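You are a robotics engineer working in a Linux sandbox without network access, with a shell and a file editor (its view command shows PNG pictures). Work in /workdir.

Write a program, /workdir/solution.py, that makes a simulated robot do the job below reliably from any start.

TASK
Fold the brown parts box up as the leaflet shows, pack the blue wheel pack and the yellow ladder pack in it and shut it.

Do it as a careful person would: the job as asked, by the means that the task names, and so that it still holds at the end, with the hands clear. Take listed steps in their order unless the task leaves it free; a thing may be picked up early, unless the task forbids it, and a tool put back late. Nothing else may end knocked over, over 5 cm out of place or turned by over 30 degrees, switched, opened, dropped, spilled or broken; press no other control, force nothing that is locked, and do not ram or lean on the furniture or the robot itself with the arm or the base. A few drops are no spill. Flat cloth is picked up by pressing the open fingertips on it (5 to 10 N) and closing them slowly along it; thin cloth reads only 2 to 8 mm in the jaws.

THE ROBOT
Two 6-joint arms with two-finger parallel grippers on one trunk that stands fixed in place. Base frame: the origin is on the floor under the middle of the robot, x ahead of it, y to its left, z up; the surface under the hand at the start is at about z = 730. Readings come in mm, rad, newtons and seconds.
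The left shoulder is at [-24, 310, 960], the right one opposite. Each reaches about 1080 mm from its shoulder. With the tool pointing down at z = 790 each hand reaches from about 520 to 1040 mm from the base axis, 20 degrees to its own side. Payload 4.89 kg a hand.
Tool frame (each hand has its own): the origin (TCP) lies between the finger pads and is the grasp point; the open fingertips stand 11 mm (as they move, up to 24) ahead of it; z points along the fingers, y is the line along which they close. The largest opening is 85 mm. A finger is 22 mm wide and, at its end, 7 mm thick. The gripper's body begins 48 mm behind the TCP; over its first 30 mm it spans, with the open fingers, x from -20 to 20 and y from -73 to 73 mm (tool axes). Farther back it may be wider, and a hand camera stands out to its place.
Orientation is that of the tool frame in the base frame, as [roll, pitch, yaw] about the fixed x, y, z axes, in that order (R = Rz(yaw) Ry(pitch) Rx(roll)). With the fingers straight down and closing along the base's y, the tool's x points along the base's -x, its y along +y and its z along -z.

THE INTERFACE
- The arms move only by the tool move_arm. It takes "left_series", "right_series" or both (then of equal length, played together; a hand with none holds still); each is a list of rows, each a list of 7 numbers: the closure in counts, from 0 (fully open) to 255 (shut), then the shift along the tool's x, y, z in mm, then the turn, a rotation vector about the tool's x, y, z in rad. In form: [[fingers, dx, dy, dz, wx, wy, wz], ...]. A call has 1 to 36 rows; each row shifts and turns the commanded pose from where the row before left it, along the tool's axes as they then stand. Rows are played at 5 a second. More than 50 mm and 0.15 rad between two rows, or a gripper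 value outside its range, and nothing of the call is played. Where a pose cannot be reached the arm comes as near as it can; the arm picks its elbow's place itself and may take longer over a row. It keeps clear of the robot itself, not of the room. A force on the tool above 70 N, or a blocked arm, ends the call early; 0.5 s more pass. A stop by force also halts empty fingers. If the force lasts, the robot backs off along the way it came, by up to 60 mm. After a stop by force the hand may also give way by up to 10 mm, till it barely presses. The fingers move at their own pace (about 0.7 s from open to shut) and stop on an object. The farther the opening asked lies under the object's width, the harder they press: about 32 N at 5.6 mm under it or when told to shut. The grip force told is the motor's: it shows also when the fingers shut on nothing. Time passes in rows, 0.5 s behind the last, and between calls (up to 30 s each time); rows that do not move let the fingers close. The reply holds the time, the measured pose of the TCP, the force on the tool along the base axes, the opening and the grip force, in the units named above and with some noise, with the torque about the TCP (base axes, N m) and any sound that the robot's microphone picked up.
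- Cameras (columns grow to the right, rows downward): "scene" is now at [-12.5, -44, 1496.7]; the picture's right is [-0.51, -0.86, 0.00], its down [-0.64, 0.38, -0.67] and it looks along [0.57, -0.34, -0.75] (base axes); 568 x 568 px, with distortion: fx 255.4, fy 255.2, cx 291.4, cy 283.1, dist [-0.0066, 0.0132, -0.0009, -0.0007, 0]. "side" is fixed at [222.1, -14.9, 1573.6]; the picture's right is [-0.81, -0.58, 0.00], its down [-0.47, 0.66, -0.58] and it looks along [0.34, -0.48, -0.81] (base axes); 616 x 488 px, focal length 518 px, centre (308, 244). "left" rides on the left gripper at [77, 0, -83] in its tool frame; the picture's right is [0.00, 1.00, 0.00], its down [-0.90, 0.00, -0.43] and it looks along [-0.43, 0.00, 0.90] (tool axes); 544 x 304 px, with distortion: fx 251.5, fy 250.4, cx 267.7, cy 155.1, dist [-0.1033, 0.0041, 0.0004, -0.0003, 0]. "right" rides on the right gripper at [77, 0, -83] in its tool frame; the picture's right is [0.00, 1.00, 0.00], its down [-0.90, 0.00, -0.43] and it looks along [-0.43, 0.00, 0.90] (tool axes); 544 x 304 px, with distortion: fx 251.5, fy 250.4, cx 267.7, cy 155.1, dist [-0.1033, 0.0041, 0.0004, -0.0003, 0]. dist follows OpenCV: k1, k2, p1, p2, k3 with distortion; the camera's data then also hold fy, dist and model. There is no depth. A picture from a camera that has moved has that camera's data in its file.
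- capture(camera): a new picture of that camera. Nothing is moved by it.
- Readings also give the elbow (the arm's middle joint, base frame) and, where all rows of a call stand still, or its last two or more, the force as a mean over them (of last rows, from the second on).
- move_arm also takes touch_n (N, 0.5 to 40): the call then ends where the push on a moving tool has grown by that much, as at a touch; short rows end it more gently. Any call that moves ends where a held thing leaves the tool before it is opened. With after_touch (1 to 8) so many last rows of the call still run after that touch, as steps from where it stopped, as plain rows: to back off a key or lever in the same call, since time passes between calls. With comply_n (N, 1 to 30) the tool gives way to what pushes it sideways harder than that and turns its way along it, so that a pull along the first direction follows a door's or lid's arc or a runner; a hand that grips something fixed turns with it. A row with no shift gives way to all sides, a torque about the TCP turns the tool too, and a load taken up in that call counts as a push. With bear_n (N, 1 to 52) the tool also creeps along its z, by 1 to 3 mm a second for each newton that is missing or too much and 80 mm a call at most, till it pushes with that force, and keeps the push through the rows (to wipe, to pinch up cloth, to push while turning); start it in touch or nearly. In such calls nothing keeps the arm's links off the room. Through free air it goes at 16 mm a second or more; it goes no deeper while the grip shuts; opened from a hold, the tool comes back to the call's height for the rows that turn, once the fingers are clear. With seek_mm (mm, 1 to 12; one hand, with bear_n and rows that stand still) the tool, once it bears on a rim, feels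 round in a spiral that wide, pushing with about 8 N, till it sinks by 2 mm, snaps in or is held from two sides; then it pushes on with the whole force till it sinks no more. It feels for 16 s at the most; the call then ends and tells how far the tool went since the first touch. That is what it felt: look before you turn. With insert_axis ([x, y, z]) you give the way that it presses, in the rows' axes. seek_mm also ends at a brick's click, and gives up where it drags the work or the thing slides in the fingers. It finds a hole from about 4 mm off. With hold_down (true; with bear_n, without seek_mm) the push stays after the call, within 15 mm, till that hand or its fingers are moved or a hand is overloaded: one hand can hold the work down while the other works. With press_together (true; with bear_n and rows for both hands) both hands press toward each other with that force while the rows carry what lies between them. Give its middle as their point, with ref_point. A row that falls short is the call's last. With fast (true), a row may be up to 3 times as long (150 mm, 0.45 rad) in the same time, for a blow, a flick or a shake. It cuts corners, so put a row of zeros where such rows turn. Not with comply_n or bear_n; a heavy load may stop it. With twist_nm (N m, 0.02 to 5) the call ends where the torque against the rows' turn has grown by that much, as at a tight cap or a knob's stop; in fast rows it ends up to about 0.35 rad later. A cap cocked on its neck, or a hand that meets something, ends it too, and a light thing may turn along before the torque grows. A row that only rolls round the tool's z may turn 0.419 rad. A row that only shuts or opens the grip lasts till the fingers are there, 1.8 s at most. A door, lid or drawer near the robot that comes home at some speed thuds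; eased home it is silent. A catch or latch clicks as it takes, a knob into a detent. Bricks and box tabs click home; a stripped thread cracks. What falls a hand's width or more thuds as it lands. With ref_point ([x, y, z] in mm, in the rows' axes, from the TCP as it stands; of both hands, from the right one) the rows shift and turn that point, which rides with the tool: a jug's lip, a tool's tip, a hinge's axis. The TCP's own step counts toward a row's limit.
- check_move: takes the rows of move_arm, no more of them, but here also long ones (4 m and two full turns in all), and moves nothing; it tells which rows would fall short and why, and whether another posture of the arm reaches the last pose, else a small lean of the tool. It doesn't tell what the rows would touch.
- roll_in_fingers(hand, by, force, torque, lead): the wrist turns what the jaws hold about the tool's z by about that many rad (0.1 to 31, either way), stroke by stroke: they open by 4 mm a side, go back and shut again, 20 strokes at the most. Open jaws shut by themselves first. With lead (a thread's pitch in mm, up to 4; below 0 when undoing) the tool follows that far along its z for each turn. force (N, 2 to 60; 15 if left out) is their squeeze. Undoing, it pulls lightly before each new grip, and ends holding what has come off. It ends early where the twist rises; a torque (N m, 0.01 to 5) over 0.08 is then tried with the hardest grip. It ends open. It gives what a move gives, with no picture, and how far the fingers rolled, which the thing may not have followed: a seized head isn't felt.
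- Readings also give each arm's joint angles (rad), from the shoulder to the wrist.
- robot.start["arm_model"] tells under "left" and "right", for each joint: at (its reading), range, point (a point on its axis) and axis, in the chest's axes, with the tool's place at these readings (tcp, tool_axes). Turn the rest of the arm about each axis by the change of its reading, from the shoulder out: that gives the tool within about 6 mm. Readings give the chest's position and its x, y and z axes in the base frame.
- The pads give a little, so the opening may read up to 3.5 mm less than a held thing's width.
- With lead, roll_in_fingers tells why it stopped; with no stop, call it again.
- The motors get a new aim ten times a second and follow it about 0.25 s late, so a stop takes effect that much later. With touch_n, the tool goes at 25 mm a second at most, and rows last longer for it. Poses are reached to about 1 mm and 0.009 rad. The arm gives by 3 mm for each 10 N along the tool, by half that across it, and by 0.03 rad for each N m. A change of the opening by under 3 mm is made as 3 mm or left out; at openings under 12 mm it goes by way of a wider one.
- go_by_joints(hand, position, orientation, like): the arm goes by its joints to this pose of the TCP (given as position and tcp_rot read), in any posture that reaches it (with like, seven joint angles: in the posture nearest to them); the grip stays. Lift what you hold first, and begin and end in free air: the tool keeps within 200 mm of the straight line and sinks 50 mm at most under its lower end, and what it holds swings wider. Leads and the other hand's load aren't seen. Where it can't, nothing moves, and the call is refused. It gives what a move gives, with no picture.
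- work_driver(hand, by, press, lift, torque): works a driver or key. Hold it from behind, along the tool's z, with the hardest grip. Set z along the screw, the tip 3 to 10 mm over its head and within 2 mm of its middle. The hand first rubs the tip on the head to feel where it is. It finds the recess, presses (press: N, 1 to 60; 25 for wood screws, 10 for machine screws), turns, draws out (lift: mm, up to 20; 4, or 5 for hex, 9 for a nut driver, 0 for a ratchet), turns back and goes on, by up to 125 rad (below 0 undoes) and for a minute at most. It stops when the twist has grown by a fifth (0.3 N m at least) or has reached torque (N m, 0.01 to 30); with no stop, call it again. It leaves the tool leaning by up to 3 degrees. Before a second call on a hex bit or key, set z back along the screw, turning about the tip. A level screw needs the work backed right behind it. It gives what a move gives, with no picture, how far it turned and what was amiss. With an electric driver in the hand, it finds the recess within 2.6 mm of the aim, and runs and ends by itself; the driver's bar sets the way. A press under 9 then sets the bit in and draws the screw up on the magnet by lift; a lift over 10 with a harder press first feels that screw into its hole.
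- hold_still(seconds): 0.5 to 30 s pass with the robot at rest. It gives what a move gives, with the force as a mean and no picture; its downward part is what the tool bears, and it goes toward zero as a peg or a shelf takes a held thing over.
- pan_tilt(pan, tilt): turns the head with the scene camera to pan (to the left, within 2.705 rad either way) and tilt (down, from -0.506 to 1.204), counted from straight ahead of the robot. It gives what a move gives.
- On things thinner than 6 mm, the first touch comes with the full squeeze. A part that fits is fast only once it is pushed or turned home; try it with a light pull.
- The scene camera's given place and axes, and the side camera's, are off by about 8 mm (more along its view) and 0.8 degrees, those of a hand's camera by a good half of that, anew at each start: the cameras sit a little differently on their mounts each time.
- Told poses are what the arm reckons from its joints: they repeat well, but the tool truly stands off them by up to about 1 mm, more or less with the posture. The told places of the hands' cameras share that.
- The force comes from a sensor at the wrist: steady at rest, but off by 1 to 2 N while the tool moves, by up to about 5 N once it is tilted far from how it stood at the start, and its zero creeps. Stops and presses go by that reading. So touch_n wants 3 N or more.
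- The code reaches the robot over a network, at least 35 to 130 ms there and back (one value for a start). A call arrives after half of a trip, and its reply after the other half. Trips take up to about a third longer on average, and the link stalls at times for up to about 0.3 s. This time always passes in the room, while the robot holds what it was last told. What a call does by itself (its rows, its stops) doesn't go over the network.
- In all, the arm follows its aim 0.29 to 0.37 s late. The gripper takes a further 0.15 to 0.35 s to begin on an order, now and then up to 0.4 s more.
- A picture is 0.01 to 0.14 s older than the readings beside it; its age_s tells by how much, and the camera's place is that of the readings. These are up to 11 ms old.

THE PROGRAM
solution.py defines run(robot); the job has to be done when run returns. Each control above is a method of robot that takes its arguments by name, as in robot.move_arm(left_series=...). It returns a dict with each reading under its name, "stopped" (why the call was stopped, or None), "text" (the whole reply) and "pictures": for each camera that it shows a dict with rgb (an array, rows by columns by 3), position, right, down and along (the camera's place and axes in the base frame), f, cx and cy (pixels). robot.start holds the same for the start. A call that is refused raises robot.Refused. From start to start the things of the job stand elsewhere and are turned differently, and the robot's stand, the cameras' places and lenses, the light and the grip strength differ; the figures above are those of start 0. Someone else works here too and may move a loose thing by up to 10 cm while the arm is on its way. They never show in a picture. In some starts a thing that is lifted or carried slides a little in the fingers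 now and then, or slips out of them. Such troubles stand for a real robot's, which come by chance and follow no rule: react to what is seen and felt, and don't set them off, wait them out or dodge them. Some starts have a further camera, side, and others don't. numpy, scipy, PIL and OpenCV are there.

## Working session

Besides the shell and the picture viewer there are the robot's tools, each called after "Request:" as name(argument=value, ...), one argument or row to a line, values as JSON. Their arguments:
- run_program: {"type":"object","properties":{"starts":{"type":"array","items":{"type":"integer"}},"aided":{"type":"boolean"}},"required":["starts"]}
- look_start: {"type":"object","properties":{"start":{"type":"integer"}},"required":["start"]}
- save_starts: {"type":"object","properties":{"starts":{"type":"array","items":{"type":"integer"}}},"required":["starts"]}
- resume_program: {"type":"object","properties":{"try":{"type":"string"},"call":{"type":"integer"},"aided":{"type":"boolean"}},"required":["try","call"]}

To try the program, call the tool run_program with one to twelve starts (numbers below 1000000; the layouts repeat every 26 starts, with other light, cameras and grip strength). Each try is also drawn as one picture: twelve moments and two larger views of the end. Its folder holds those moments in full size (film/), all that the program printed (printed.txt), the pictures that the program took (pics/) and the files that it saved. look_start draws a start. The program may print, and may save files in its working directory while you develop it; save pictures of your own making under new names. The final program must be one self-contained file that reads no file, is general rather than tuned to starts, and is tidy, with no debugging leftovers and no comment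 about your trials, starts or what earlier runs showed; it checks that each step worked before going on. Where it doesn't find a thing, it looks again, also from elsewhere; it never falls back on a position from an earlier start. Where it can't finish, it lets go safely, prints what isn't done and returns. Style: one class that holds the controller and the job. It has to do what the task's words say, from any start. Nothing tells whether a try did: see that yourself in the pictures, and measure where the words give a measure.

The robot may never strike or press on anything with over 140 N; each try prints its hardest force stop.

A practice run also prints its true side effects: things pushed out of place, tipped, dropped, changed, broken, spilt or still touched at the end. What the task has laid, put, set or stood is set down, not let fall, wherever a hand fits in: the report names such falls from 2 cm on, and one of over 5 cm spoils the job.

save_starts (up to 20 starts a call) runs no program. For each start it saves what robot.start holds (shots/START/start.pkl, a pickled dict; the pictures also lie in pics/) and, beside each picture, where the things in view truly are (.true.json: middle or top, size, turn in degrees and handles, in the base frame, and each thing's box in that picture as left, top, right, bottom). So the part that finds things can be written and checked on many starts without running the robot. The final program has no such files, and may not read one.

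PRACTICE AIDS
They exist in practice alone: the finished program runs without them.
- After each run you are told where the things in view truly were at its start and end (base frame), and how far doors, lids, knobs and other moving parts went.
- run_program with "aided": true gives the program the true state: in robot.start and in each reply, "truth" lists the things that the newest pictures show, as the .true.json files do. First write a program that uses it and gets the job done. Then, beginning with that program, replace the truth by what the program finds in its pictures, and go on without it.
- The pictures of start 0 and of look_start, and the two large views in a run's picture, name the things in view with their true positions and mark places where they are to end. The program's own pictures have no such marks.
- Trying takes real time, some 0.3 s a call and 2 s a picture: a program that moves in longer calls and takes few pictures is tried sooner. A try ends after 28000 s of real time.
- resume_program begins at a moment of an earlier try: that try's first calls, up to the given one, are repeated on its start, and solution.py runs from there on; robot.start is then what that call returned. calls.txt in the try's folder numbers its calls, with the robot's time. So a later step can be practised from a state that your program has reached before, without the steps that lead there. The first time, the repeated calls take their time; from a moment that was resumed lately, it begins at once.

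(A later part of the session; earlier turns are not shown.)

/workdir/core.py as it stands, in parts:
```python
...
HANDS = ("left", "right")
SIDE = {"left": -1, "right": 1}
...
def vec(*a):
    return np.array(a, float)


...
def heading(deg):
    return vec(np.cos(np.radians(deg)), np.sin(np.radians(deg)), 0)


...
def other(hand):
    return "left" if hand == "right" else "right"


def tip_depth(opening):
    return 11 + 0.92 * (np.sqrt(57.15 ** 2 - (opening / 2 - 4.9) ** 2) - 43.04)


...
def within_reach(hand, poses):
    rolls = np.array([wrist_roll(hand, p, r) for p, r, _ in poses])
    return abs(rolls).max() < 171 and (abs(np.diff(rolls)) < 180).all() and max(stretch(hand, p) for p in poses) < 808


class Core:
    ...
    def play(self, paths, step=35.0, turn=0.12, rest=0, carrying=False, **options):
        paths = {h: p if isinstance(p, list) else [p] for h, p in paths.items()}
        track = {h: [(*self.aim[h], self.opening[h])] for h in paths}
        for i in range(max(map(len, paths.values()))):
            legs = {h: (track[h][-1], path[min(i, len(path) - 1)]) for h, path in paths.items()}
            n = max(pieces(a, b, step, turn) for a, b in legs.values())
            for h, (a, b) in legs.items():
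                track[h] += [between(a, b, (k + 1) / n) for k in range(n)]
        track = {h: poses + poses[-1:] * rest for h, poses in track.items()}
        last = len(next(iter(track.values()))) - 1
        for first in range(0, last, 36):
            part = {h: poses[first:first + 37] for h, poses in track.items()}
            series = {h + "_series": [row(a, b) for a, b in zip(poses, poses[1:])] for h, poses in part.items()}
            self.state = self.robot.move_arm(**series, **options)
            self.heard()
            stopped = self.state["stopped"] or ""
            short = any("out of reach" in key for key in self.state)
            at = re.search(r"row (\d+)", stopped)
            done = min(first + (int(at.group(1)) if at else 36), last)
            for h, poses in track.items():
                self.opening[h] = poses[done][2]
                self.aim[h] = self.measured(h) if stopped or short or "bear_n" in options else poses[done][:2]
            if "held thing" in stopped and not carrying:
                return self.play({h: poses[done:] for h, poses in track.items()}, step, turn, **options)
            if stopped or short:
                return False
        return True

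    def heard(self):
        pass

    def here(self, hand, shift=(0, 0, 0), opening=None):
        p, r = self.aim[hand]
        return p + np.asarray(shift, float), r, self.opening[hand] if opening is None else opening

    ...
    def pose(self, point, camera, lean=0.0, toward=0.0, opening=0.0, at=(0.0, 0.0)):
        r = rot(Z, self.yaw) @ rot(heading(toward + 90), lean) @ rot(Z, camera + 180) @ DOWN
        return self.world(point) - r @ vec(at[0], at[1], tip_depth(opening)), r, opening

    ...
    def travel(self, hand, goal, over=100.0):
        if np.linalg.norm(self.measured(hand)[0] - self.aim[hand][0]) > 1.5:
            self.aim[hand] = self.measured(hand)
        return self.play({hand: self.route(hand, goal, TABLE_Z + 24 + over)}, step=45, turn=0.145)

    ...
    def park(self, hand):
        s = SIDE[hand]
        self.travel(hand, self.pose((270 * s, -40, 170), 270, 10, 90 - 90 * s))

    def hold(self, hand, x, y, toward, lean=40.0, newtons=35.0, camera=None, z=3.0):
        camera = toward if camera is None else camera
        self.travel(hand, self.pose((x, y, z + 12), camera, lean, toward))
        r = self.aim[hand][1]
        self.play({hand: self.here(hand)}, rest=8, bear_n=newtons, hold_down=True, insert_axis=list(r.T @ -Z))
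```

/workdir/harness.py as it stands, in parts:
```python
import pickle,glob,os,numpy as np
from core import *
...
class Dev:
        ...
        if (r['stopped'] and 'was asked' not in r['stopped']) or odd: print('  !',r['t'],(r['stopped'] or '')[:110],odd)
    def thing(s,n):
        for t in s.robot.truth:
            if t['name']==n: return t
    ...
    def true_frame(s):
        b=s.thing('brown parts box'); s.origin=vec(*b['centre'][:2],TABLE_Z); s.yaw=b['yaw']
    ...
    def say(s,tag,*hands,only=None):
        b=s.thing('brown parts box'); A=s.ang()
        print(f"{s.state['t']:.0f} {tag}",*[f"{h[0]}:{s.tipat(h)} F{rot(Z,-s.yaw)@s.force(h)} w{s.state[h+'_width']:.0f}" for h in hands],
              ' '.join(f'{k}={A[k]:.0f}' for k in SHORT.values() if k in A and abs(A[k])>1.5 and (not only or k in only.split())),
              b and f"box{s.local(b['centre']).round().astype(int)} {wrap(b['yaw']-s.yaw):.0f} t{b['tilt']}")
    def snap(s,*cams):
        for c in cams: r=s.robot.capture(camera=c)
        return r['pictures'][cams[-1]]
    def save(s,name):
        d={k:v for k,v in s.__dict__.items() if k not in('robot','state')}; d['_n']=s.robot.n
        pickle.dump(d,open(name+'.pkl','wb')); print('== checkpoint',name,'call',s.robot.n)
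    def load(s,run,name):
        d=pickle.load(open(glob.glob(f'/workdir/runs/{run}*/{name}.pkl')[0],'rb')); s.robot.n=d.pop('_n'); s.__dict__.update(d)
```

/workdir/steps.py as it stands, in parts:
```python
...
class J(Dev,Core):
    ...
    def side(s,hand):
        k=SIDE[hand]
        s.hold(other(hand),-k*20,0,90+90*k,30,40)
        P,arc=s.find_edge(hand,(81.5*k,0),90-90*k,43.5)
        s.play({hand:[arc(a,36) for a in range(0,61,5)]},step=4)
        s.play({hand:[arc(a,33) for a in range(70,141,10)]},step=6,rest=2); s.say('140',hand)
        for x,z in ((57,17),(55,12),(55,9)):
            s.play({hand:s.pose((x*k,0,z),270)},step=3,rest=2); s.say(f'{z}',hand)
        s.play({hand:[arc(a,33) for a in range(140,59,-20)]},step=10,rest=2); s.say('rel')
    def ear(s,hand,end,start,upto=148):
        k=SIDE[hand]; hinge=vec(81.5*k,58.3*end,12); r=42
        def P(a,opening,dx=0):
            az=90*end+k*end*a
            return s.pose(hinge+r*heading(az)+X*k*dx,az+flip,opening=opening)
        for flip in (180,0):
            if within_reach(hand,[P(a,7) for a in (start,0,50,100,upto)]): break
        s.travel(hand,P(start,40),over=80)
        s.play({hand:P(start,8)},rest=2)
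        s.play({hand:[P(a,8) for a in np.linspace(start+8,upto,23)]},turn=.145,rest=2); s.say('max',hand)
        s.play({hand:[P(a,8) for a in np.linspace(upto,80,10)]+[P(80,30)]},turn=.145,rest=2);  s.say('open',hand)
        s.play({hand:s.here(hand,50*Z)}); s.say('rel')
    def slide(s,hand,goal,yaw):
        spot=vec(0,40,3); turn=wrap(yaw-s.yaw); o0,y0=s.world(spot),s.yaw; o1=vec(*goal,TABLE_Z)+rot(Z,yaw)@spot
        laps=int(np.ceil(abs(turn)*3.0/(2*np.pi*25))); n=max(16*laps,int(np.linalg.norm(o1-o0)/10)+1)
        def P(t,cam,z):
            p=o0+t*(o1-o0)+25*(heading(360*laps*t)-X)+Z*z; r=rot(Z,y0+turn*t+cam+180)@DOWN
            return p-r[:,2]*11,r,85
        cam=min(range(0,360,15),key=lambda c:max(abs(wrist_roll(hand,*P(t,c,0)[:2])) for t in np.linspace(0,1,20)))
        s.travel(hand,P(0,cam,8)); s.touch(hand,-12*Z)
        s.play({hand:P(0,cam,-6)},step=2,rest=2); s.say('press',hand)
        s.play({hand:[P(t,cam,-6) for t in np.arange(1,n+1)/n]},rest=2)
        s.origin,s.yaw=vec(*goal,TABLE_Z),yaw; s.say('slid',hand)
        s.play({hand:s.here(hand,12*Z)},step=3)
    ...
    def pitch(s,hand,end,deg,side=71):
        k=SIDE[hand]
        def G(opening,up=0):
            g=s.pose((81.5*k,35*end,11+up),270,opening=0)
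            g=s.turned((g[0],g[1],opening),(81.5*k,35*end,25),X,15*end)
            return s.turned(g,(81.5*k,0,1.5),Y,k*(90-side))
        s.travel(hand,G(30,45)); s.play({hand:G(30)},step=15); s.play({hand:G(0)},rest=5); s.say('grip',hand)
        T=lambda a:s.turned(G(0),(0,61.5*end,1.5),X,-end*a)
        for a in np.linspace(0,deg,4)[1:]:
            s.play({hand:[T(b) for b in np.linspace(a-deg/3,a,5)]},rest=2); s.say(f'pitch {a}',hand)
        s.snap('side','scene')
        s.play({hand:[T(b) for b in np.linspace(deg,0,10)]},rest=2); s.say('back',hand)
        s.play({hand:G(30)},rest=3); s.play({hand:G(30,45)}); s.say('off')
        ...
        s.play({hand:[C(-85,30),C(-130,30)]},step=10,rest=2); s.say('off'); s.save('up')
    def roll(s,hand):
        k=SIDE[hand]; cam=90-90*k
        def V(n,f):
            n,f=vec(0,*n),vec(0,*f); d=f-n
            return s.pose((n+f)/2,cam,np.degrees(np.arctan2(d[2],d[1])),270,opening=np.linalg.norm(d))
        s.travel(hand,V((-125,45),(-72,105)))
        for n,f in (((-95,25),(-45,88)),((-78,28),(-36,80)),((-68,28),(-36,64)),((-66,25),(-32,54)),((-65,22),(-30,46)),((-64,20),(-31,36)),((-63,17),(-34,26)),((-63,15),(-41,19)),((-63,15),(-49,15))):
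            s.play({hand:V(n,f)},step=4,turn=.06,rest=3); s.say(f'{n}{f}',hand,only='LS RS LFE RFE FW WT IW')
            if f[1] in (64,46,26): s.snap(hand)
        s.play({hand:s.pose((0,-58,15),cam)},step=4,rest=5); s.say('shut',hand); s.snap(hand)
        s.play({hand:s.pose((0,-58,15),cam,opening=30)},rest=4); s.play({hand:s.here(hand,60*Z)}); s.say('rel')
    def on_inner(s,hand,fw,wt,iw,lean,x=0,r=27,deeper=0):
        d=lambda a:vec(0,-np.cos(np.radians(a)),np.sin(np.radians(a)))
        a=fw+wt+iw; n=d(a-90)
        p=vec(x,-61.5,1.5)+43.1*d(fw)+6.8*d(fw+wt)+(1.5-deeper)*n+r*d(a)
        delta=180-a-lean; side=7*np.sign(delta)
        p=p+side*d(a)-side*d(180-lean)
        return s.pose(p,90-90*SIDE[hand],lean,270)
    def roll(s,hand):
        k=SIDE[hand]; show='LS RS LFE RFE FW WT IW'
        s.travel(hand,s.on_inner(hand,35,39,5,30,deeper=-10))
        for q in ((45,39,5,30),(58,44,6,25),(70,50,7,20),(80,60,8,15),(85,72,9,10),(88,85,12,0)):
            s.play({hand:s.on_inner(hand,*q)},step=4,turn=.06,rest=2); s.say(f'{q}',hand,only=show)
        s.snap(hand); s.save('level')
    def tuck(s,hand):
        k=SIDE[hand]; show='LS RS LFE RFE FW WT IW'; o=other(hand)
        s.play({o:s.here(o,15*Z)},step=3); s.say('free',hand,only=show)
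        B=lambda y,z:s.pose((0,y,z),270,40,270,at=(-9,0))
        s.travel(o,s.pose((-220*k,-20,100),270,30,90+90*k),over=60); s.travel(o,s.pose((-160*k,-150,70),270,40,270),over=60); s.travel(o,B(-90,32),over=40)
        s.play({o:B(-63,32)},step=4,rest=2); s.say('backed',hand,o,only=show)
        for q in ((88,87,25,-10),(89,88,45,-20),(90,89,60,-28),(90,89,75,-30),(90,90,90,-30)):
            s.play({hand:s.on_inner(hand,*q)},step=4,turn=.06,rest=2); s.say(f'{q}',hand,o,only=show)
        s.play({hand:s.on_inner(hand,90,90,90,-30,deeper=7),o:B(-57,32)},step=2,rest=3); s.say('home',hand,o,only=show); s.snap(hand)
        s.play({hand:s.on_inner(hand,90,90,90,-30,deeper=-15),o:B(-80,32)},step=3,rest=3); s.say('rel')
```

View /workdir/m.png

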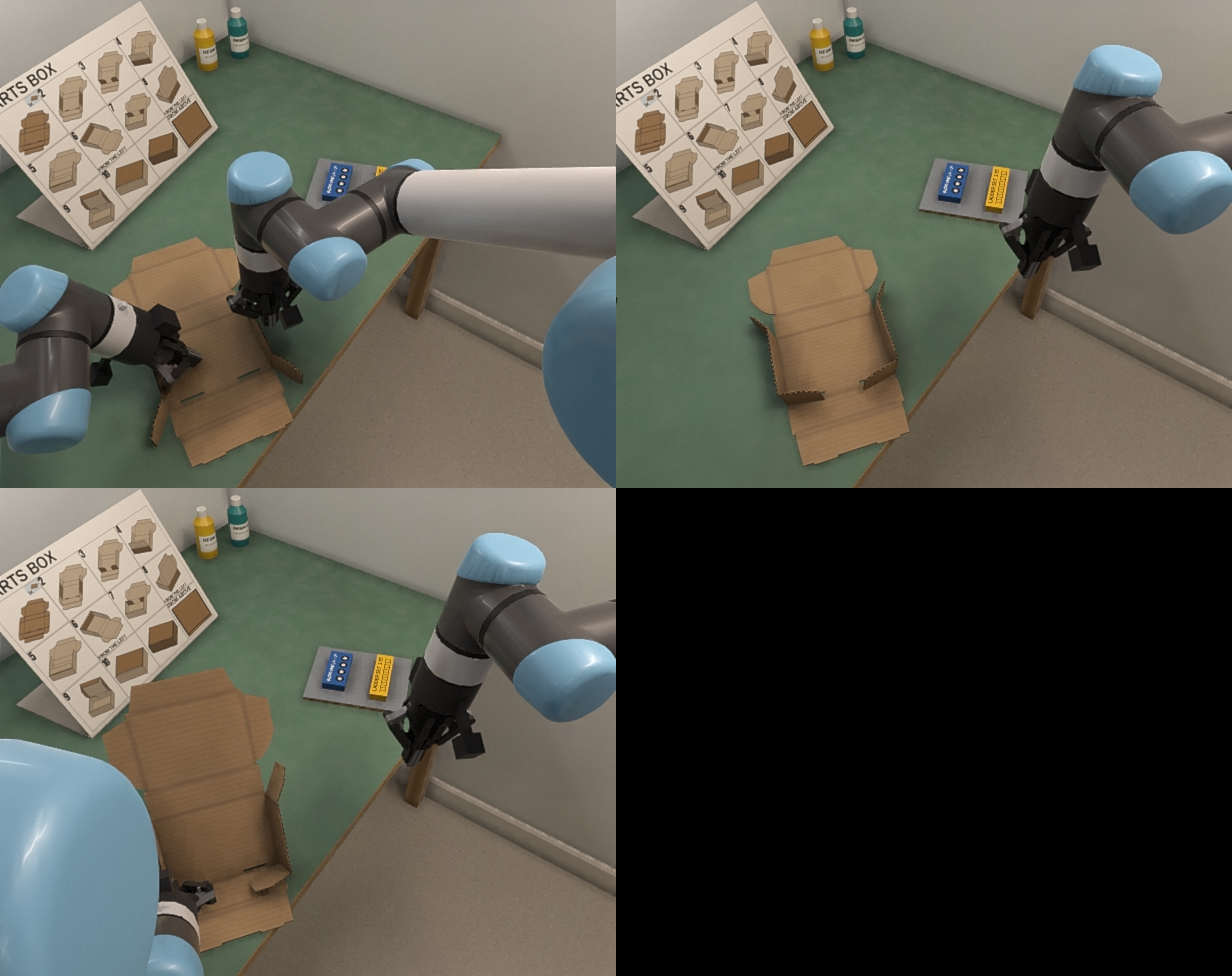

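```bash
cd /workdir; cat > clear.py <<'EOF'
import numpy as np,itertools
from core import tip_depth
def boxes(w):
    t=tip_depth(w); h=w/2; B=[]
    for s in (1,-1):
        B.append(((-11,11),sorted((s*h,s*(h+7))),(t-38,t)))
        B.append(((-8,8),sorted((s*h,s*(h+13))),(t-42,t-8)))
        B.append(((-14,14),sorted((s*h,s*(h+24))),(t-48,t-38)))
    B+= [((-19,19),(-38-.8*h,38+.8*h),(-40,t-48)),((-20,20),(-52-.5*h,52+.5*h),(-56,-40)),((-24,24),(-63-.25*h,63+.25*h),(-80,-56)),
         ((-38,38),(-42,42),(-200,-80)),((58,102),(-22,22),(-122,-74)),((30,70),(-15,15),(-130,-105)),((-55,-25),(-20,20),(-108,-66)),((-50,50),(-50,50),(-295,-200))]
    B=np.array(B,float); return B.mean(2),(B[:,:,1]-B[:,:,0])/2
G=np.array([g for g in itertools.product((-1,-.5,0,.5,1),repeat=3) if sum(abs(v)==1 for v in g)>=2])
def points(pose):
    c,h=boxes(pose[2]); P=(c[:,None]+h[:,None]*G).reshape(-1,3); return pose[0]+P@pose[1].T
def dist(P,pose):
    c,h=boxes(pose[2]); q=np.abs(((P-pose[0])@pose[1])[:,None]-c)-h
    return (np.linalg.norm(np.maximum(q,0),axis=2)+np.minimum(q.max(2),0)).min()
def gap(a,b): return min(dist(points(a),b),dist(points(b),a))
def low(a): return points(a)[6*len(G):,2].min()-730
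EOF
python - <<'EOF'
s=open('core.py').read()
s=s.replace("        last = len(next(iter(track.values()))) - 1\n","        last = len(next(iter(track.values()))) - 1\n        self.planned(track)\n").replace("    def heard(self):\n        pass\n","    def heard(self):\n        pass\n\n    def planned(self, track):\n        pass\n")
open('core.py','w').write(s)
s=open('harness.py').read()
s=s.replace("    def thing(s,n):","""    def planned(s,track):
        n=len(next(iter(track.values()))); T={h:track.get(h,[(*s.aim[h],s.opening[h])]*n) for h in HANDS}
        idx=range(0,n,max(1,n//8)); g=min(clear.gap(T['left'][i],T['right'][i]) for i in [*idx,n-1]); l=min(clear.low(T[h][i]) for h in track for i in [*idx,n-1])
        if g<8 or l<8: print(f'  ? gap {g:.0f} low {l:.0f} at',s.state['t'],sys._getframe(2).f_code.co_name,sys._getframe(3).f_code.co_name)
    def thing(s,n):""").replace("import pickle,glob,os,numpy as np","import pickle,glob,os,sys,clear,numpy as np")
open('harness.py','w').write(s)
s=open('steps.py').read()
a=s.index("    def ear(s,hand,end"); b=s.index("    def slide(")
s=s[:a]+'''    def ear(s,hand,end):
        k=SIDE[hand]; hinge=vec(81.5*k,58.3*end,5); r=36
        def P(a): return s.pose(hinge+r*heading(90*end+k*end*a),270)
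        s.travel(hand,P(-72),over=70)
        for lo,hi in ((-66,0),(0,60),(60,120),(120,150)):
            s.play({hand:[P(a) for a in np.linspace(lo,hi,8)]},step=6,rest=2); s.say(f'{hi}',hand)
        for x in (68,71,74):
            s.play({hand:s.pose((x*k,28*end,5),270)},step=3,rest=2); s.say(f'x{x}',hand)
        s.play({hand:[P(a) for a in np.linspace(150,55,10)]},step=8,rest=2);  s.say('back',hand)
        s.play({hand:s.here(hand,60*Z)})
'''+s[b:]
open('steps.py','w').write(s)
EOF
cat > solution.py <<'EOF'
import sys; sys.path.insert(0,'/workdir')
from steps import *
def run(robot):
    j=J(robot); j.load('021','sides'); j.snap('side','scene'); j.park('right'); j.park('left'); j.true_frame()
    j.hold('left',-25,35,120,30); j.ear('right',-1); j.park('right'); j.park('left'); j.true_frame()
    j.hold('right',25,35,60,30); j.ear('left',-1);j.park('left'); j.park('right');j.snap('side','scene'); j.say('end'); j.true_frame(); j.save('ears')
    j.pitch('left',-1,51,90); j.true_frame(); j.save('pitched')
EOF
sed -i "s/s.say(f'pitch {a}',hand)/pass/; s/; s.say('grip',hand)//; s/; s.say('back',hand)$//" steps.py; grep -n "back'" steps.py
```

```text
33:        s.play({hand:[P(a) for a in np.linspace(150,55,10)]},step=8,rest=2);  s.say('back',hand)
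```

Request:
resume_program(
  try="021_start9",
  call=47,
  aided=true,
)

```text
start 9: the program ran to its end; ended at 210 s after 45 calls; force stops 0; side effects: none; picture: runs/022_start9/film.png
truly, at the start (base frame, mm): brown parts box middle [703.0, 110.0, 731.0], turned -96.0 degrees; blue wheel pack middle [961.0, -131.0, 747.0], turned -23.0 degrees; brown parts box inside top [705.0, 110.0, 733.0], turned -96.0 degrees; yellow ladder pack middle [927.0, -214.0, 747.0], turned -23.0 degrees; brown parts box left front ear middle [629.0, 222.0, 731.0], turned to -0.0 degrees (shut 90.0, open 0.0); brown parts box left side middle [714.0, 213.0, 731.0], turned to 0.0 degrees (shut 90.0, open 0.0); brown parts box left back ear middle [796.0, 204.0, 731.0], turned to 0.0 degrees (shut 90.0, open 0.0); brown parts box front wall middle [620.0, 119.0, 731.0], turned to -0.0 degrees (shut 90.0, open 0.0); brown parts box wall top middle [596.0, 122.0, 731.0], turned to -0.0 degrees (shut 90.0, open 0.0); brown parts box inner wall middle [571.0, 124.0, 731.0], turned to 0.0 degrees (shut 90.0, open 0.0); spares project board middle [944.0, -172.0, 734.0], turned -23.0 degrees; brown parts box right side middle [693.0, 8.0, 731.0], turned to 0.0 degrees (shut 90.0, open 0.0); brown parts box right back ear middle [775.0, 0.0, 731.0], turned to 0.0 degrees (shut 90.0, open 0.0); brown parts box back wall middle [786.0, 102.0, 731.0], turned to -0.0 degrees (shut 90.0, open 0.0); brown parts box left lid wing middle [876.0, 186.0, 731.0], turned to 0.0 degrees (shut 90.0, open 0.0); brown parts box right front ear middle [608.0, 17.0, 731.0], turned to -0.0 degrees (shut 90.0, open 0.0)
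truly, at the end (base frame, mm): brown parts box middle [615.0, 151.0, 731.0], turned -75.0 degrees; blue wheel pack middle [961.0, -131.0, 747.0], turned -23.0 degrees; brown parts box inside top [617.0, 151.0, 733.0], turned -75.0 degrees; yellow ladder pack middle [927.0, -214.0, 747.0], turned -23.0 degrees; brown parts box left side middle [594.0, 230.0, 753.0], turned to 88.0 degrees (shut 90.0, open 0.0); brown parts box left front ear middle [549.0, 190.0, 754.0], turned to 99.5 degrees (shut 90.0, open 0.0); brown parts box left back ear middle [667.0, 262.0, 752.0], turned to -30.4 degrees (shut 90.0, open 0.0); brown parts box front wall middle [536.0, 130.0, 740.0], turned to 22.1 degrees (shut 90.0, open 0.0); brown parts box wall top middle [514.0, 124.0, 749.0], turned to 1.4 degrees (shut 90.0, open 0.0); brown parts box inner wall middle [492.0, 118.0, 759.0], turned to 0.4 degrees (shut 90.0, open 0.0); brown parts box right front ear middle [578.0, 80.0, 758.0], turned to 99.2 degrees (shut 90.0, open 0.0); brown parts box back wall middle [696.0, 172.0, 731.0], turned to -0.0 degrees (shut 90.0, open 0.0); brown parts box right side middle [637.0, 68.0, 753.0], turned to 79.4 degrees (shut 90.0, open 0.0); brown parts box left lid wing middle [750.0, 283.0, 732.0], turned to 0.1 degrees (shut 90.0, open 0.0); brown parts box right back ear middle [717.0, 77.0, 750.0], turned to -29.1 degrees (shut 90.0, open 0.0); brown parts box lid middle [771.0, 192.0, 732.0], turned to 0.0 degrees (shut 90.0, open 0.0)
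truly, parts that move: brown parts box left front ear turns from 90 (shut) to 0 (open) degrees: -0 at the start, -71.7 to 172 on the way, 99.5 at the end; brown parts box left side turns from 90 (shut) to 0 (open) degrees: 0 at the start, 0 to 158.8 on the way, 88 at the end; brown parts box left back ear turns from 90 (shut) to 0 (open) degrees: 0 at the start, -71.6 to 0.5 on the way, -30.4 at the end; brown parts box front wall turns from 90 (shut) to 0 (open) degrees: -0 at the start, -0 to 48.7 on the way, 22.1 at the end; brown parts box wall top turns from 90 (shut) to 0 (open) degrees: -0 at the start, -0 to 2.2 on the way, 1.4 at the end; brown parts box inner wall turns from 90 (shut) to 0 (open) degrees: 0 at the start, 0 to 0.4 on the way, 0.4 at the end; brown parts box right side turns from 90 (shut) to 0 (open) degrees: 0 at the start, 0 to 157.5 on the way, 79.4 at the end; brown parts box right back ear turns from 90 (shut) to 0 (open) degrees: 0 at the start, -66.5 to 0.5 on the way, -29.1 at the end
124 0 r:[ 81.3 -94.3   5.7] F[ 1.2 -0.  -0.2] w0 LS=87 RS=92 LFE=-34 RFE=26 LBE=-34 RBE=-31 box[0 1 1] 0 t0
127 60 r:[ 49.7 -76.6   5.5] F[ 1.2 -1.  -0.1] w0 LS=87 RS=90 LFE=-34 RFE=81 LBE=-34 RBE=-31 box[0 1 1] 0 t0
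130 120 r:[ 50.2 -40.4   5.5] F[ 0.1 -1.   0.2] w0 LS=87 RS=85 LFE=-34 RFE=143 LBE=-34 RBE=-31 box[0 1 1] 0 t0
133 150 r:[ 62.7 -27.    5.2] F[-0.2 -0.6 -0.1] w0 LS=87 RS=80 LFE=-34 RFE=168 LBE=-34 RBE=-31 box[0 1 1] 0 t0
134 x68 r:[ 66.  -27.5   5.8] F[-4.3  0.7 -0.9] w0 LS=87 RS=80 LFE=-34 RFE=172 LBE=-34 RBE=-31 box[0 1 1] 0 t0
136 x71 r:[ 66.8 -27.3   5.8] F[-10.9   1.4  -0.5] w0 LS=87 RS=79 LFE=-34 RFE=172 LBE=-34 RBE=-31 box[2 2 1] 0 t0
137 x74 r:[ 68.4 -27.2   6. ] F[-13.7   2.1  -1.1] w0 LS=87 RS=78 LFE=-34 RFE=172 LBE=-34 RBE=-29 box[2 1 1] 0 t0
140 back r:[ 51.7 -78.9   5.5] F[ 0.5 -0.1 -0.1] w0 LS=87 RS=79 LFE=-34 RFE=100 LBE=-34 RBE=-29 box[2 1 1] 0 t0
164 0 l:[-81.8 -93.9   4.8] F[-0.  -0.4 -0. ] w0 LS=92 RS=79 LFE=26 RFE=100 LBE=-34 RBE=-29 box[0 0 1] 0 t0
167 60 l:[-50.9 -76.1   4.6] F[ 0.6 -1.1  0.4] w0 LS=91 RS=79 LFE=81 RFE=100 LBE=-34 RBE=-29 box[0 0 1] 0 t0
170 120 l:[-50.8 -39.7   4.6] F[ 1.2 -1.5  1.8] w0 LS=88 RS=79 LFE=145 RFE=100 LBE=-34 RBE=-29 box[0 0 1] 0 t0
172 150 l:[-63.7 -27.1   3.9] F[ 1.7 -0.8  0.5] w0 LS=82 RS=79 LFE=171 RFE=100 LBE=-34 RBE=-29 box[0 1 1] 0 t0
174 x68 l:[-65.3 -26.6   4.5] F[10.3  2.5  0.4] w0 LS=80 RS=79 LFE=172 RFE=100 LBE=-34 RBE=-29 box[0 1 1] 0 t0
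175 x71 l:[-67.1 -26.4   4.7] F[15.8  3.4 -0.3] w0 LS=79 RS=79 LFE=172 RFE=100 LBE=-32 RBE=-29 box[-2  1  1] 0 t0
177 x74 l:[-69.2 -26.2   4.7] F[18.   3.5 -0.7] w0 LS=79 RS=79 LFE=172 RFE=100 LBE=-30 RBE=-29 box[-4  1  1] -1 t0
180 back l:[-52.8 -78.6   4.2] F[ 0.8 -0.   0.2] w0 LS=80 RS=79 LFE=101 RFE=100 LBE=-30 RBE=-29 box[-4  1  1] -1 t0
190 end LS=80 RS=79 LFE=101 RFE=100 LBE=-30 RBE=-29 box[-3  1  1] -1 t0
== checkpoint ears call 81
210 off LS=88 RS=79 LFE=100 RFE=99 LBE=-30 RBE=-29 FW=22 box[1 0 1] 0 t0
== checkpoint pitched call 92
```

```bash
cd /workdir
python - <<'EOF'
s=open('steps.py').read()
s=s.replace("((57,17),(55,12),(55,9))","((57,17),(55,9),(55,6),(55,3))").replace("s.play({hand:s.pose((x*k,0,z),270)},step=3,rest=2); s.say(f'{z}',hand)","s.play({hand:s.pose((x*k,0,z),270)},step=3,rest=2)\n            if z<9: s.say(f'{z}',hand)").replace("; s.say('140',hand)","")
a=s.index("        for lo,hi in ((-66,0)"); b=s.index("        s.play({hand:s.here(hand,60*Z)})")
s=s[:a]+'''        s.play({hand:[P(a) for a in np.linspace(-66,122,24)]},step=6,rest=2); s.say('max',hand)
        s.play({hand:[P(a) for a in np.linspace(110,45,7)]},step=8,rest=2)
'''+s[b:]
a=s.rindex("    def roll(s,hand):"); b=s.index("    def tuck(")
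s=s[:a]+'''    def roll(s,hand):
        k=SIDE[hand]; show='LS RS LFE RFE FW WT IW'
        s.hold(other(hand),-k*35,35,90+50*k,30)
        s.travel(hand,s.pose((0,-175,8),90-90*k,35,270))
        s.play({hand:[s.pose((0,-140,14),90-90*k,35,270)]+[s.on_inner(hand,a,3,3,35) for a in range(40,71,10)]},step=6,rest=2); s.say('70',hand,only=show)
        for q in ((85,5,5,30),(92,15,12,30),(92,35,12,25),(92,55,12,15),(92,70,12,10),(90,85,12,0)):
            s.play({hand:s.on_inner(hand,*q)},step=4,turn=.06,rest=2); s.say(f'{q}',hand,only=show)
        s.snap(hand); s.save('level')
'''+s[b:]
s=s.replace("deeper=-15),o:B(-80,32)},step=3,rest=3); s.say('rel')","deeper=-15),o:B(-80,32)},step=3,rest=3); s.say('rel',only=show)")
open('steps.py','w').write(s)
EOF
cat > solution.py <<'EOF'
import sys; sys.path.insert(0,'/workdir')
from steps import *
def run(robot):
    j=J(robot); j.load('012','placed'); j.snap('side','scene')
    j.side('left'); j.park('left'); j.park('right'); j.true_frame()
    j.side('right'); j.snap('side','scene'); j.park('right'); j.park('left'); j.true_frame(); j.save('sides')
    j.hold('left',-25,35,120,30); j.ear('right',-1); j.park('right'); j.park('left'); j.true_frame()
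    j.hold('right',25,35,60,30); j.ear('left',-1);j.park('left'); j.park('right');j.snap('side','scene'); j.say('end'); j.true_frame(); j.save('ears')
    j.pitch('left',-1,51,90); j.true_frame(); j.save('pitched')
    j.roll('right'); j.tuck('right'); j.park('right'); j.park('left'); j.snap('side','scene'); j.say('end'); j.true_frame(); j.save('front')
EOF
```

```text
(no output)
```

Request:
resume_program(
  try="012_start9",
  call=19,
  aided=true,
)

```text
start 9: the program ran to its end; ended at 260 s after 89 calls; force stops 0; side effects: none; picture: runs/023_start9/film.png
truly, at the start (base frame, mm): brown parts box middle [703.0, 110.0, 731.0], turned -96.0 degrees; blue wheel pack middle [961.0, -131.0, 747.0], turned -23.0 degrees; brown parts box inside top [705.0, 110.0, 733.0], turned -96.0 degrees; yellow ladder pack middle [927.0, -214.0, 747.0], turned -23.0 degrees; brown parts box left front ear middle [629.0, 222.0, 731.0], turned to -0.0 degrees (shut 90.0, open 0.0); brown parts box left side middle [714.0, 213.0, 731.0], turned to 0.0 degrees (shut 90.0, open 0.0); brown parts box left back ear middle [796.0, 204.0, 731.0], turned to 0.0 degrees (shut 90.0, open 0.0); brown parts box front wall middle [620.0, 119.0, 731.0], turned to -0.0 degrees (shut 90.0, open 0.0); brown parts box wall top middle [596.0, 122.0, 731.0], turned to -0.0 degrees (shut 90.0, open 0.0); brown parts box inner wall middle [571.0, 124.0, 731.0], turned to 0.0 degrees (shut 90.0, open 0.0); spares project board middle [944.0, -172.0, 734.0], turned -23.0 degrees; brown parts box right side middle [693.0, 8.0, 731.0], turned to 0.0 degrees (shut 90.0, open 0.0); brown parts box right back ear middle [775.0, 0.0, 731.0], turned to 0.0 degrees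 (shut 90.0, open 0.0); brown parts box back wall middle [786.0, 102.0, 731.0], turned to -0.0 degrees (shut 90.0, open 0.0); brown parts box left lid wing middle [876.0, 186.0, 731.0], turned to 0.0 degrees (shut 90.0, open 0.0); brown parts box right front ear middle [608.0, 17.0, 731.0], turned to -0.0 degrees (shut 90.0, open 0.0)
truly, at the end (base frame, mm): brown parts box middle [626.0, 154.0, 732.0], turned -74.0 degrees; blue wheel pack middle [961.0, -131.0, 747.0], turned -23.0 degrees; brown parts box inside top [628.0, 154.0, 733.0], turned -74.0 degrees; yellow ladder pack middle [927.0, -214.0, 747.0], turned -23.0 degrees; brown parts box left side middle [604.0, 232.0, 753.0], turned to 90.0 degrees (shut 90.0, open 0.0); brown parts box right side middle [649.0, 75.0, 753.0], turned to 90.0 degrees (shut 90.0, open 0.0); brown parts box left back ear middle [674.0, 268.0, 753.0], turned to -39.8 degrees (shut 90.0, open 0.0); brown parts box right front ear middle [584.0, 85.0, 753.0], turned to 87.2 degrees (shut 90.0, open 0.0); brown parts box right back ear middle [727.0, 82.0, 753.0], turned to -39.2 degrees (shut 90.0, open 0.0); brown parts box left front ear middle [554.0, 189.0, 753.0], turned to 87.2 degrees (shut 90.0, open 0.0); brown parts box inner wall middle [560.0, 134.0, 786.0], turned to 32.0 degrees (shut 90.0, open 0.0); brown parts box wall top middle [543.0, 130.0, 769.0], turned to 56.1 degrees (shut 90.0, open 0.0); brown parts box front wall middle [555.0, 133.0, 749.0], turned to 52.4 degrees (shut 90.0, open 0.0); brown parts box left lid wing middle [758.0, 288.0, 732.0], turned to 0.1 degrees (shut 90.0, open 0.0); brown parts box right lid wing middle [810.0, 110.0, 732.0], turned to 0.2 degrees (shut 90.0, open 0.0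); spares project board middle [944.0, -172.0, 734.0], turned -23.0 degrees
truly, parts that move: brown parts box left front ear turns from 90 (shut) to 0 (open) degrees: -0 at the start, -78.6 to 144.4 on the way, 87.2 at the end; brown parts box left side turns from 90 (shut) to 0 (open) degrees: 0 at the start, 0 to 160.8 on the way, 90 at the end; brown parts box left back ear turns from 90 (shut) to 0 (open) degrees: 0 at the start, -78.5 to 0.5 on the way, -39.8 at the end; brown parts box front wall turns from 90 (shut) to 0 (open) degrees: -0 at the start, -0.1 to 91.9 on the way, 52.4 at the end; brown parts box wall top turns from 90 (shut) to 0 (open) degrees: -0 at the start, -0 to 98.2 on the way, 56.1 at the end; brown parts box inner wall turns from 90 (shut) to 0 (open) degrees: 0 at the start, 0 to 61.4 on the way, 32 at the end; brown parts box right side turns from 90 (shut) to 0 (open) degrees: 0 at the start, 0 to 160.5 on the way, 90 at the end; brown parts box right back ear turns from 90 (shut) to 0 (open) degrees: 0 at the start, -77.5 to 0.5 on the way, -39.2 at the end
E=84 FW=66 WT=7 IW=6 box[0 0 1] 0 t0
215 (85, 5, 5, 30) r:[ -0.  -68.9  82.2] F[ 0.5 -0.9 -0.7] w0 LS=82 RS=82 LFE=88 RFE=88 FW=82 WT=7 IW=6 box[0 1 1] 0 t0
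217 (92, 15, 12, 30) r:[ -0.4 -49.   77.9] F[-0.4 -2.4  0.7] w0 LS=82 RS=82 LFE=96 RFE=96 FW=91 WT=13 IW=11 box[0 1 1] 0 t0
219 (92, 35, 12, 25) r:[ -0.3 -37.6  71.2] F[-0.8 -2.7  1.6] w0 LS=82 RS=81 LFE=102 RFE=102 FW=92 WT=31 IW=13 box[0 1 1] 0 t0
221 (92, 55, 12, 15) r:[ -0.  -29.8  61.2] F[-0.7 -1.5  3.2] w0 LS=82 RS=82 LFE=101 RFE=100 FW=92 WT=51 IW=13 box[0 1 1] 0 t0
223 (92, 70, 12, 10) r:[  0.  -27.1  54.1] F[ 1.1 -3.4  6.2] w0 LS=82 RS=82 LFE=100 RFE=100 FW=92 WT=55 IW=24 box[0 1 1] 0 t0
224 (90, 85, 12, 0) r:[ -0.1 -26.2  47.9] F[ 0.6 -0.9  8. ] w0 LS=83 RS=83 LFE=100 RFE=100 FW=91 WT=57 IW=34 box[0 1 1] 0 t0
== checkpoint level call 91
  ? gap 6 low 40 at 224.4 tuck run
226 free r:[  0.  -26.4  46.8] F[ 1.2 -1.8  7.6] w0 LS=84 RS=84 LFE=99 RFE=99 FW=91 WT=58 IW=35 box[0 1 1] 0 t0
  ? gap -5 low 36 at 235.7 tuck run
238 backed r:[ -0.2 -25.7  45.8] F[ 0.6 -0.4  4.6] w0 l:[ -0.  -68.9  26.2] F[ 2.1 -1.1  0.7] w0 LS=85 RS=85 LFE=99 RFE=99 FW=91 WT=62 IW=33 box[1 2 1] 0 t0
  ? gap -5 low 79 at 238.2 tuck run
240 (88, 87, 25, -10) r:[ -0.  -27.5  40.3] F[0.1 1.3 5. ] w0 l:[ -0.3 -69.   26.4] F[ 1.7 -1.7  0.9] w0 LS=87 RS=87 LFE=96 RFE=96 FW=91 WT=72 IW=34 box[1 2 1] 0 t0
  ? gap 8 low 62 at 240.0 tuck run
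242 (89, 88, 45, -20) r:[  0.  -30.7  31.1] F[1.2 0.3 5.5] w0 l:[ -0.2 -68.9  26.4] F[ 1.7 -1.6  1. ] w0 LS=89 RS=89 LFE=94 RFE=94 FW=91 WT=91 IW=34 box[1 2 1] 0 t0
244 (90, 89, 60, -28) r:[  0.  -34.1  26.7] F[0.6 1.5 6.9] w0 l:[ -0.2 -69.2  26.4] F[ 2.1 -2.7  0.9] w0 LS=90 RS=90 LFE=91 RFE=91 FW=90 WT=98 IW=38 box[1 2 1] 0 t0
245 (90, 89, 75, -30) r:[  0.2 -38.   24.1] F[0.9 4.3 5. ] w0 l:[ -0.3 -69.9  26.4] F[ 2.  -4.9  0.8] w0 LS=90 RS=90 LFE=90 RFE=90 FW=90 WT=98 IW=49 box[0 1 1] 0 t0
  ? gap 7 low 44 at 245.0 tuck run
247 (90, 90, 90, -30) r:[  0.4 -42.3  22.3] F[0.8 8.3 3.3] w0 l:[ -0.6 -71.1  26.1] F[ 2.2 -8.   1.1] w0 LS=90 RS=90 LFE=90 RFE=90 FW=90 WT=98 IW=58 box[0 0 1] 0 t0
  ? gap -3 low 36 at 246.6 tuck run
249 home r:[  1.1 -43.7  22.5] F[ 0.3 23.9 -0.6] w0 l:[  0.5 -71.8  26.3] F[  1.9 -25.6   4.4] w0 LS=90 RS=90 LFE=90 RFE=90 FW=88 WT=97 IW=61 box[1 0 1] 0 t0
  ? gap -3 low 36 at 248.7 tuck run
252 rel LS=90 RS=90 LFE=89 RFE=89 FW=87 WT=89 IW=46 box[ 0 -2  1] 0 t0
260 end LS=90 RS=90 LFE=87 RFE=87 LBE=-40 RBE=-39 FW=52 WT=56 IW=32 box[ 0 10  2] 0 t0
== checkpoint front call 108
```

```bash
cd /workdir; head -24 $(ls -d runs/* | tail -1)/printed.txt | cut -c1-170
```

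```text
edge -2.2 -0.1
65 6 l:[-54.7   1.3  12.5] F[-4.2 -2.  16.8] w0 LS=160 LFE=-76 LBE=-76 box[2 2 1] 0 t0
67 3 l:[-54.5   1.4  12. ] F[-3.3 -3.7 23.2] w0 LS=161 LFE=-79 LBE=-78 box[2 2 1] 0 t0
70 rel LS=91 LFE=-40 LBE=-40 box[2 2 1] 0 t0
edge -1.1 -0.2
104 6 r:[55.7  2.6 12.6] F[ 7.4 -2.6 12.9] w0 LS=91 RS=160 LFE=-40 RFE=-74 LBE=-40 RBE=-74 box[-1  1  1] 0 t0
105 3 r:[55.5  2.7 12.1] F[ 6.3 -3.8 17.9] w0 LS=91 RS=160 LFE=-40 RFE=-78 LBE=-40 RBE=-78 box[-1  1  1] 0 t0
108 rel LS=91 RS=91 LFE=-40 RFE=-39 LBE=-40 RBE=-39 box[0 2 1] 0 t0
== checkpoint sides call 51
131 max r:[ 50.5 -39.2   4.7] F[ 0.2 -1.   0. ] w0 LS=91 RS=87 LFE=-40 RFE=146 LBE=-40 RBE=-39 box[0 1 1] 0 t0
162 max l:[-50.1 -38.1   5.5] F[ 1.6 -0.9 -0.1] w0 LS=87 RS=84 LFE=144 RFE=76 LBE=-40 RBE=-39 box[-1  1  1] 0 t0
173 end LS=87 RS=84 LFE=75 RFE=76 LBE=-40 RBE=-39 box[-1  1  1] 0 t0
== checkpoint ears call 69
194 off LS=90 RS=82 LFE=82 RFE=75 LBE=-40 RBE=-39 FW=20 box[0 1 2] 0 t0
== checkpoint pitched call 80
211 70 r:[  0.3 -93.8  77.6] F[-0.1 -0.9 -1.5] w0 LS=82 RS=82 LFE=84 RFE=84 FW=66 WT=7 IW=6 box[0 0 1] 0 t0
215 (85, 5, 5, 30) r:[ -0.  -68.9  82.2] F[ 0.5 -0.9 -0.7] w0 LS=82 RS=82 LFE=88 RFE=88 FW=82 WT=7 IW=6 box[0 1 1] 0 t0
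217 (92, 15, 12, 30) r:[ -0.4 -49.   77.9] F[-0.4 -2.4  0.7] w0 LS=82 RS=82 LFE=96 RFE=96 FW=91 WT=13 IW=11 box[0 1 1] 0 t0
219 (92, 35, 12, 25) r:[ -0.3 -37.6  71.2] F[-0.8 -2.7  1.6] w0 LS=82 RS=81 LFE=102 RFE=102 FW=92 WT=31 IW=13 box[0 1 1] 0 t0
221 (92, 55, 12, 15) r:[ -0.  -29.8  61.2] F[-0.7 -1.5  3.2] w0 LS=82 RS=82 LFE=101 RFE=100 FW=92 WT=51 IW=13 box[0 1 1] 0 t0
223 (92, 70, 12, 10) r:[  0.  -27.1  54.1] F[ 1.1 -3.4  6.2] w0 LS=82 RS=82 LFE=100 RFE=100 FW=92 WT=55 IW=24 box[0 1 1] 0 t0
224 (90, 85, 12, 0) r:[ -0.1 -26.2  47.9] F[ 0.6 -0.9  8. ] w0 LS=83 RS=83 LFE=100 RFE=100 FW=91 WT=57 IW=34 box[0 1 1] 0 t0
== checkpoint level call 91
  ? gap 6 low 40 at 224.4 tuck run
```

```bash
cd /workdir
cat > t.py <<'EOF'
from steps import *
class R: start=pickle.load(open('shots/9/start.pkl','rb')); Refused=Exception
s=J(R); s.origin=vec(615,151,730); s.yaw=-75
for bl in (40,45,50):
  for bt in (270,250):
    for pl in (30,38):
        out=[]
        for lean0 in (0,10):
            B=s.pose((0,-63,32),bt,bl,bt,at=(-9,0)); out.append(clear.gap(B,s.on_inner('right',90,85,12,-lean0)))
        out.append(clear.gap(B,s.on_inner('right',90,90,90,-pl)))
        print(bl,bt,pl,np.array(out),'low %.0f'%clear.low(B),within_reach('left',[B]),within_reach('right',[s.on_inner('right',90,90,90,-pl)]))
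EOF
python t.py
```

```text
40 270 30 [-5.2 10.   7.2] low 36 True True
40 270 38 [-5.2 10.   8.6] low 36 True False
40 250 30 [-6.9  3.5  4.9] low 36 True True
40 250 38 [-6.9  3.5  6.3] low 36 True False
45 270 30 [ 3.3 18.8  7.3] low 23 True True
45 270 38 [ 3.3 18.8  8.7] low 23 True False
45 250 30 [-2.  11.9  5. ] low 23 True True
45 250 38 [-2.  11.9  6.4] low 23 True False
50 270 30 [11.5 27.6  7.4] low 10 True True
50 270 38 [11.5 27.6  8.8] low 10 True False
50 250 30 [ 5.1 20.7  5.1] low 10 True True
50 250 38 [ 5.1 20.7  6.5] low 10 True False
```

```bash
cd /workdir; python - <<'EOF'
s=open('steps.py').read()
a=s.index("    def tuck(")
s=s[:a]+'''    def tuck(s,hand):
        k=SIDE[hand]; show='LS RS LFE RFE FW WT IW'; o=other(hand)
        s.play({hand:s.on_inner(hand,91,80,20,-10,r=36)},step=3,turn=.06,rest=2); s.say('out',hand,only=show)
        s.play({o:s.here(o,rot(Z,s.yaw)@vec(-8*k,8,15))},step=3)
        B=lambda y,z=40:s.pose((0,y,z),270,45,270,at=(-9,0))
        s.travel(o,s.pose((-220*k,-20,100),270,30,90+90*k),over=60); s.travel(o,s.pose((-160*k,-150,70),270,40,270),over=60); s.travel(o,B(-90),over=40)
        s.play({o:B(-61)},step=4,rest=2); s.say('backed',hand,o,only=show)
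        for q in ((91,88,45,-20),(91,89,60,-28),(91,86,72,-30),(91,84,85,-30),(91,84,95,-30)):
            s.play({hand:s.on_inner(hand,*q,r=36)},step=4,turn=.06,rest=2); s.say(f'{q}',hand,o,only=show)
        for d in (3,6,9):
            s.play({hand:s.on_inner(hand,91,84,95,-30,r=36,deeper=d),o:B(-61+d)},step=2,rest=3); s.say('home',hand,o,only=show)
        s.snap(hand)
        s.play({hand:s.on_inner(hand,90,90,90,-30,deeper=-15),o:B(-80)},step=3,rest=3); s.say('rel',only=show)
'''
open('steps.py','w').write(s)
EOF
cat > solution.py <<'EOF'
import sys; sys.path.insert(0,'/workdir')
from steps import *
def run(robot):
    j=J(robot); j.load('023','level'); j.snap('side','scene','right')
    j.tuck('right'); j.park('right'); j.park('left'); j.snap('side','scene'); j.say('end'); j.true_frame(); j.save('front')
EOF
```

```text
(no output)
```

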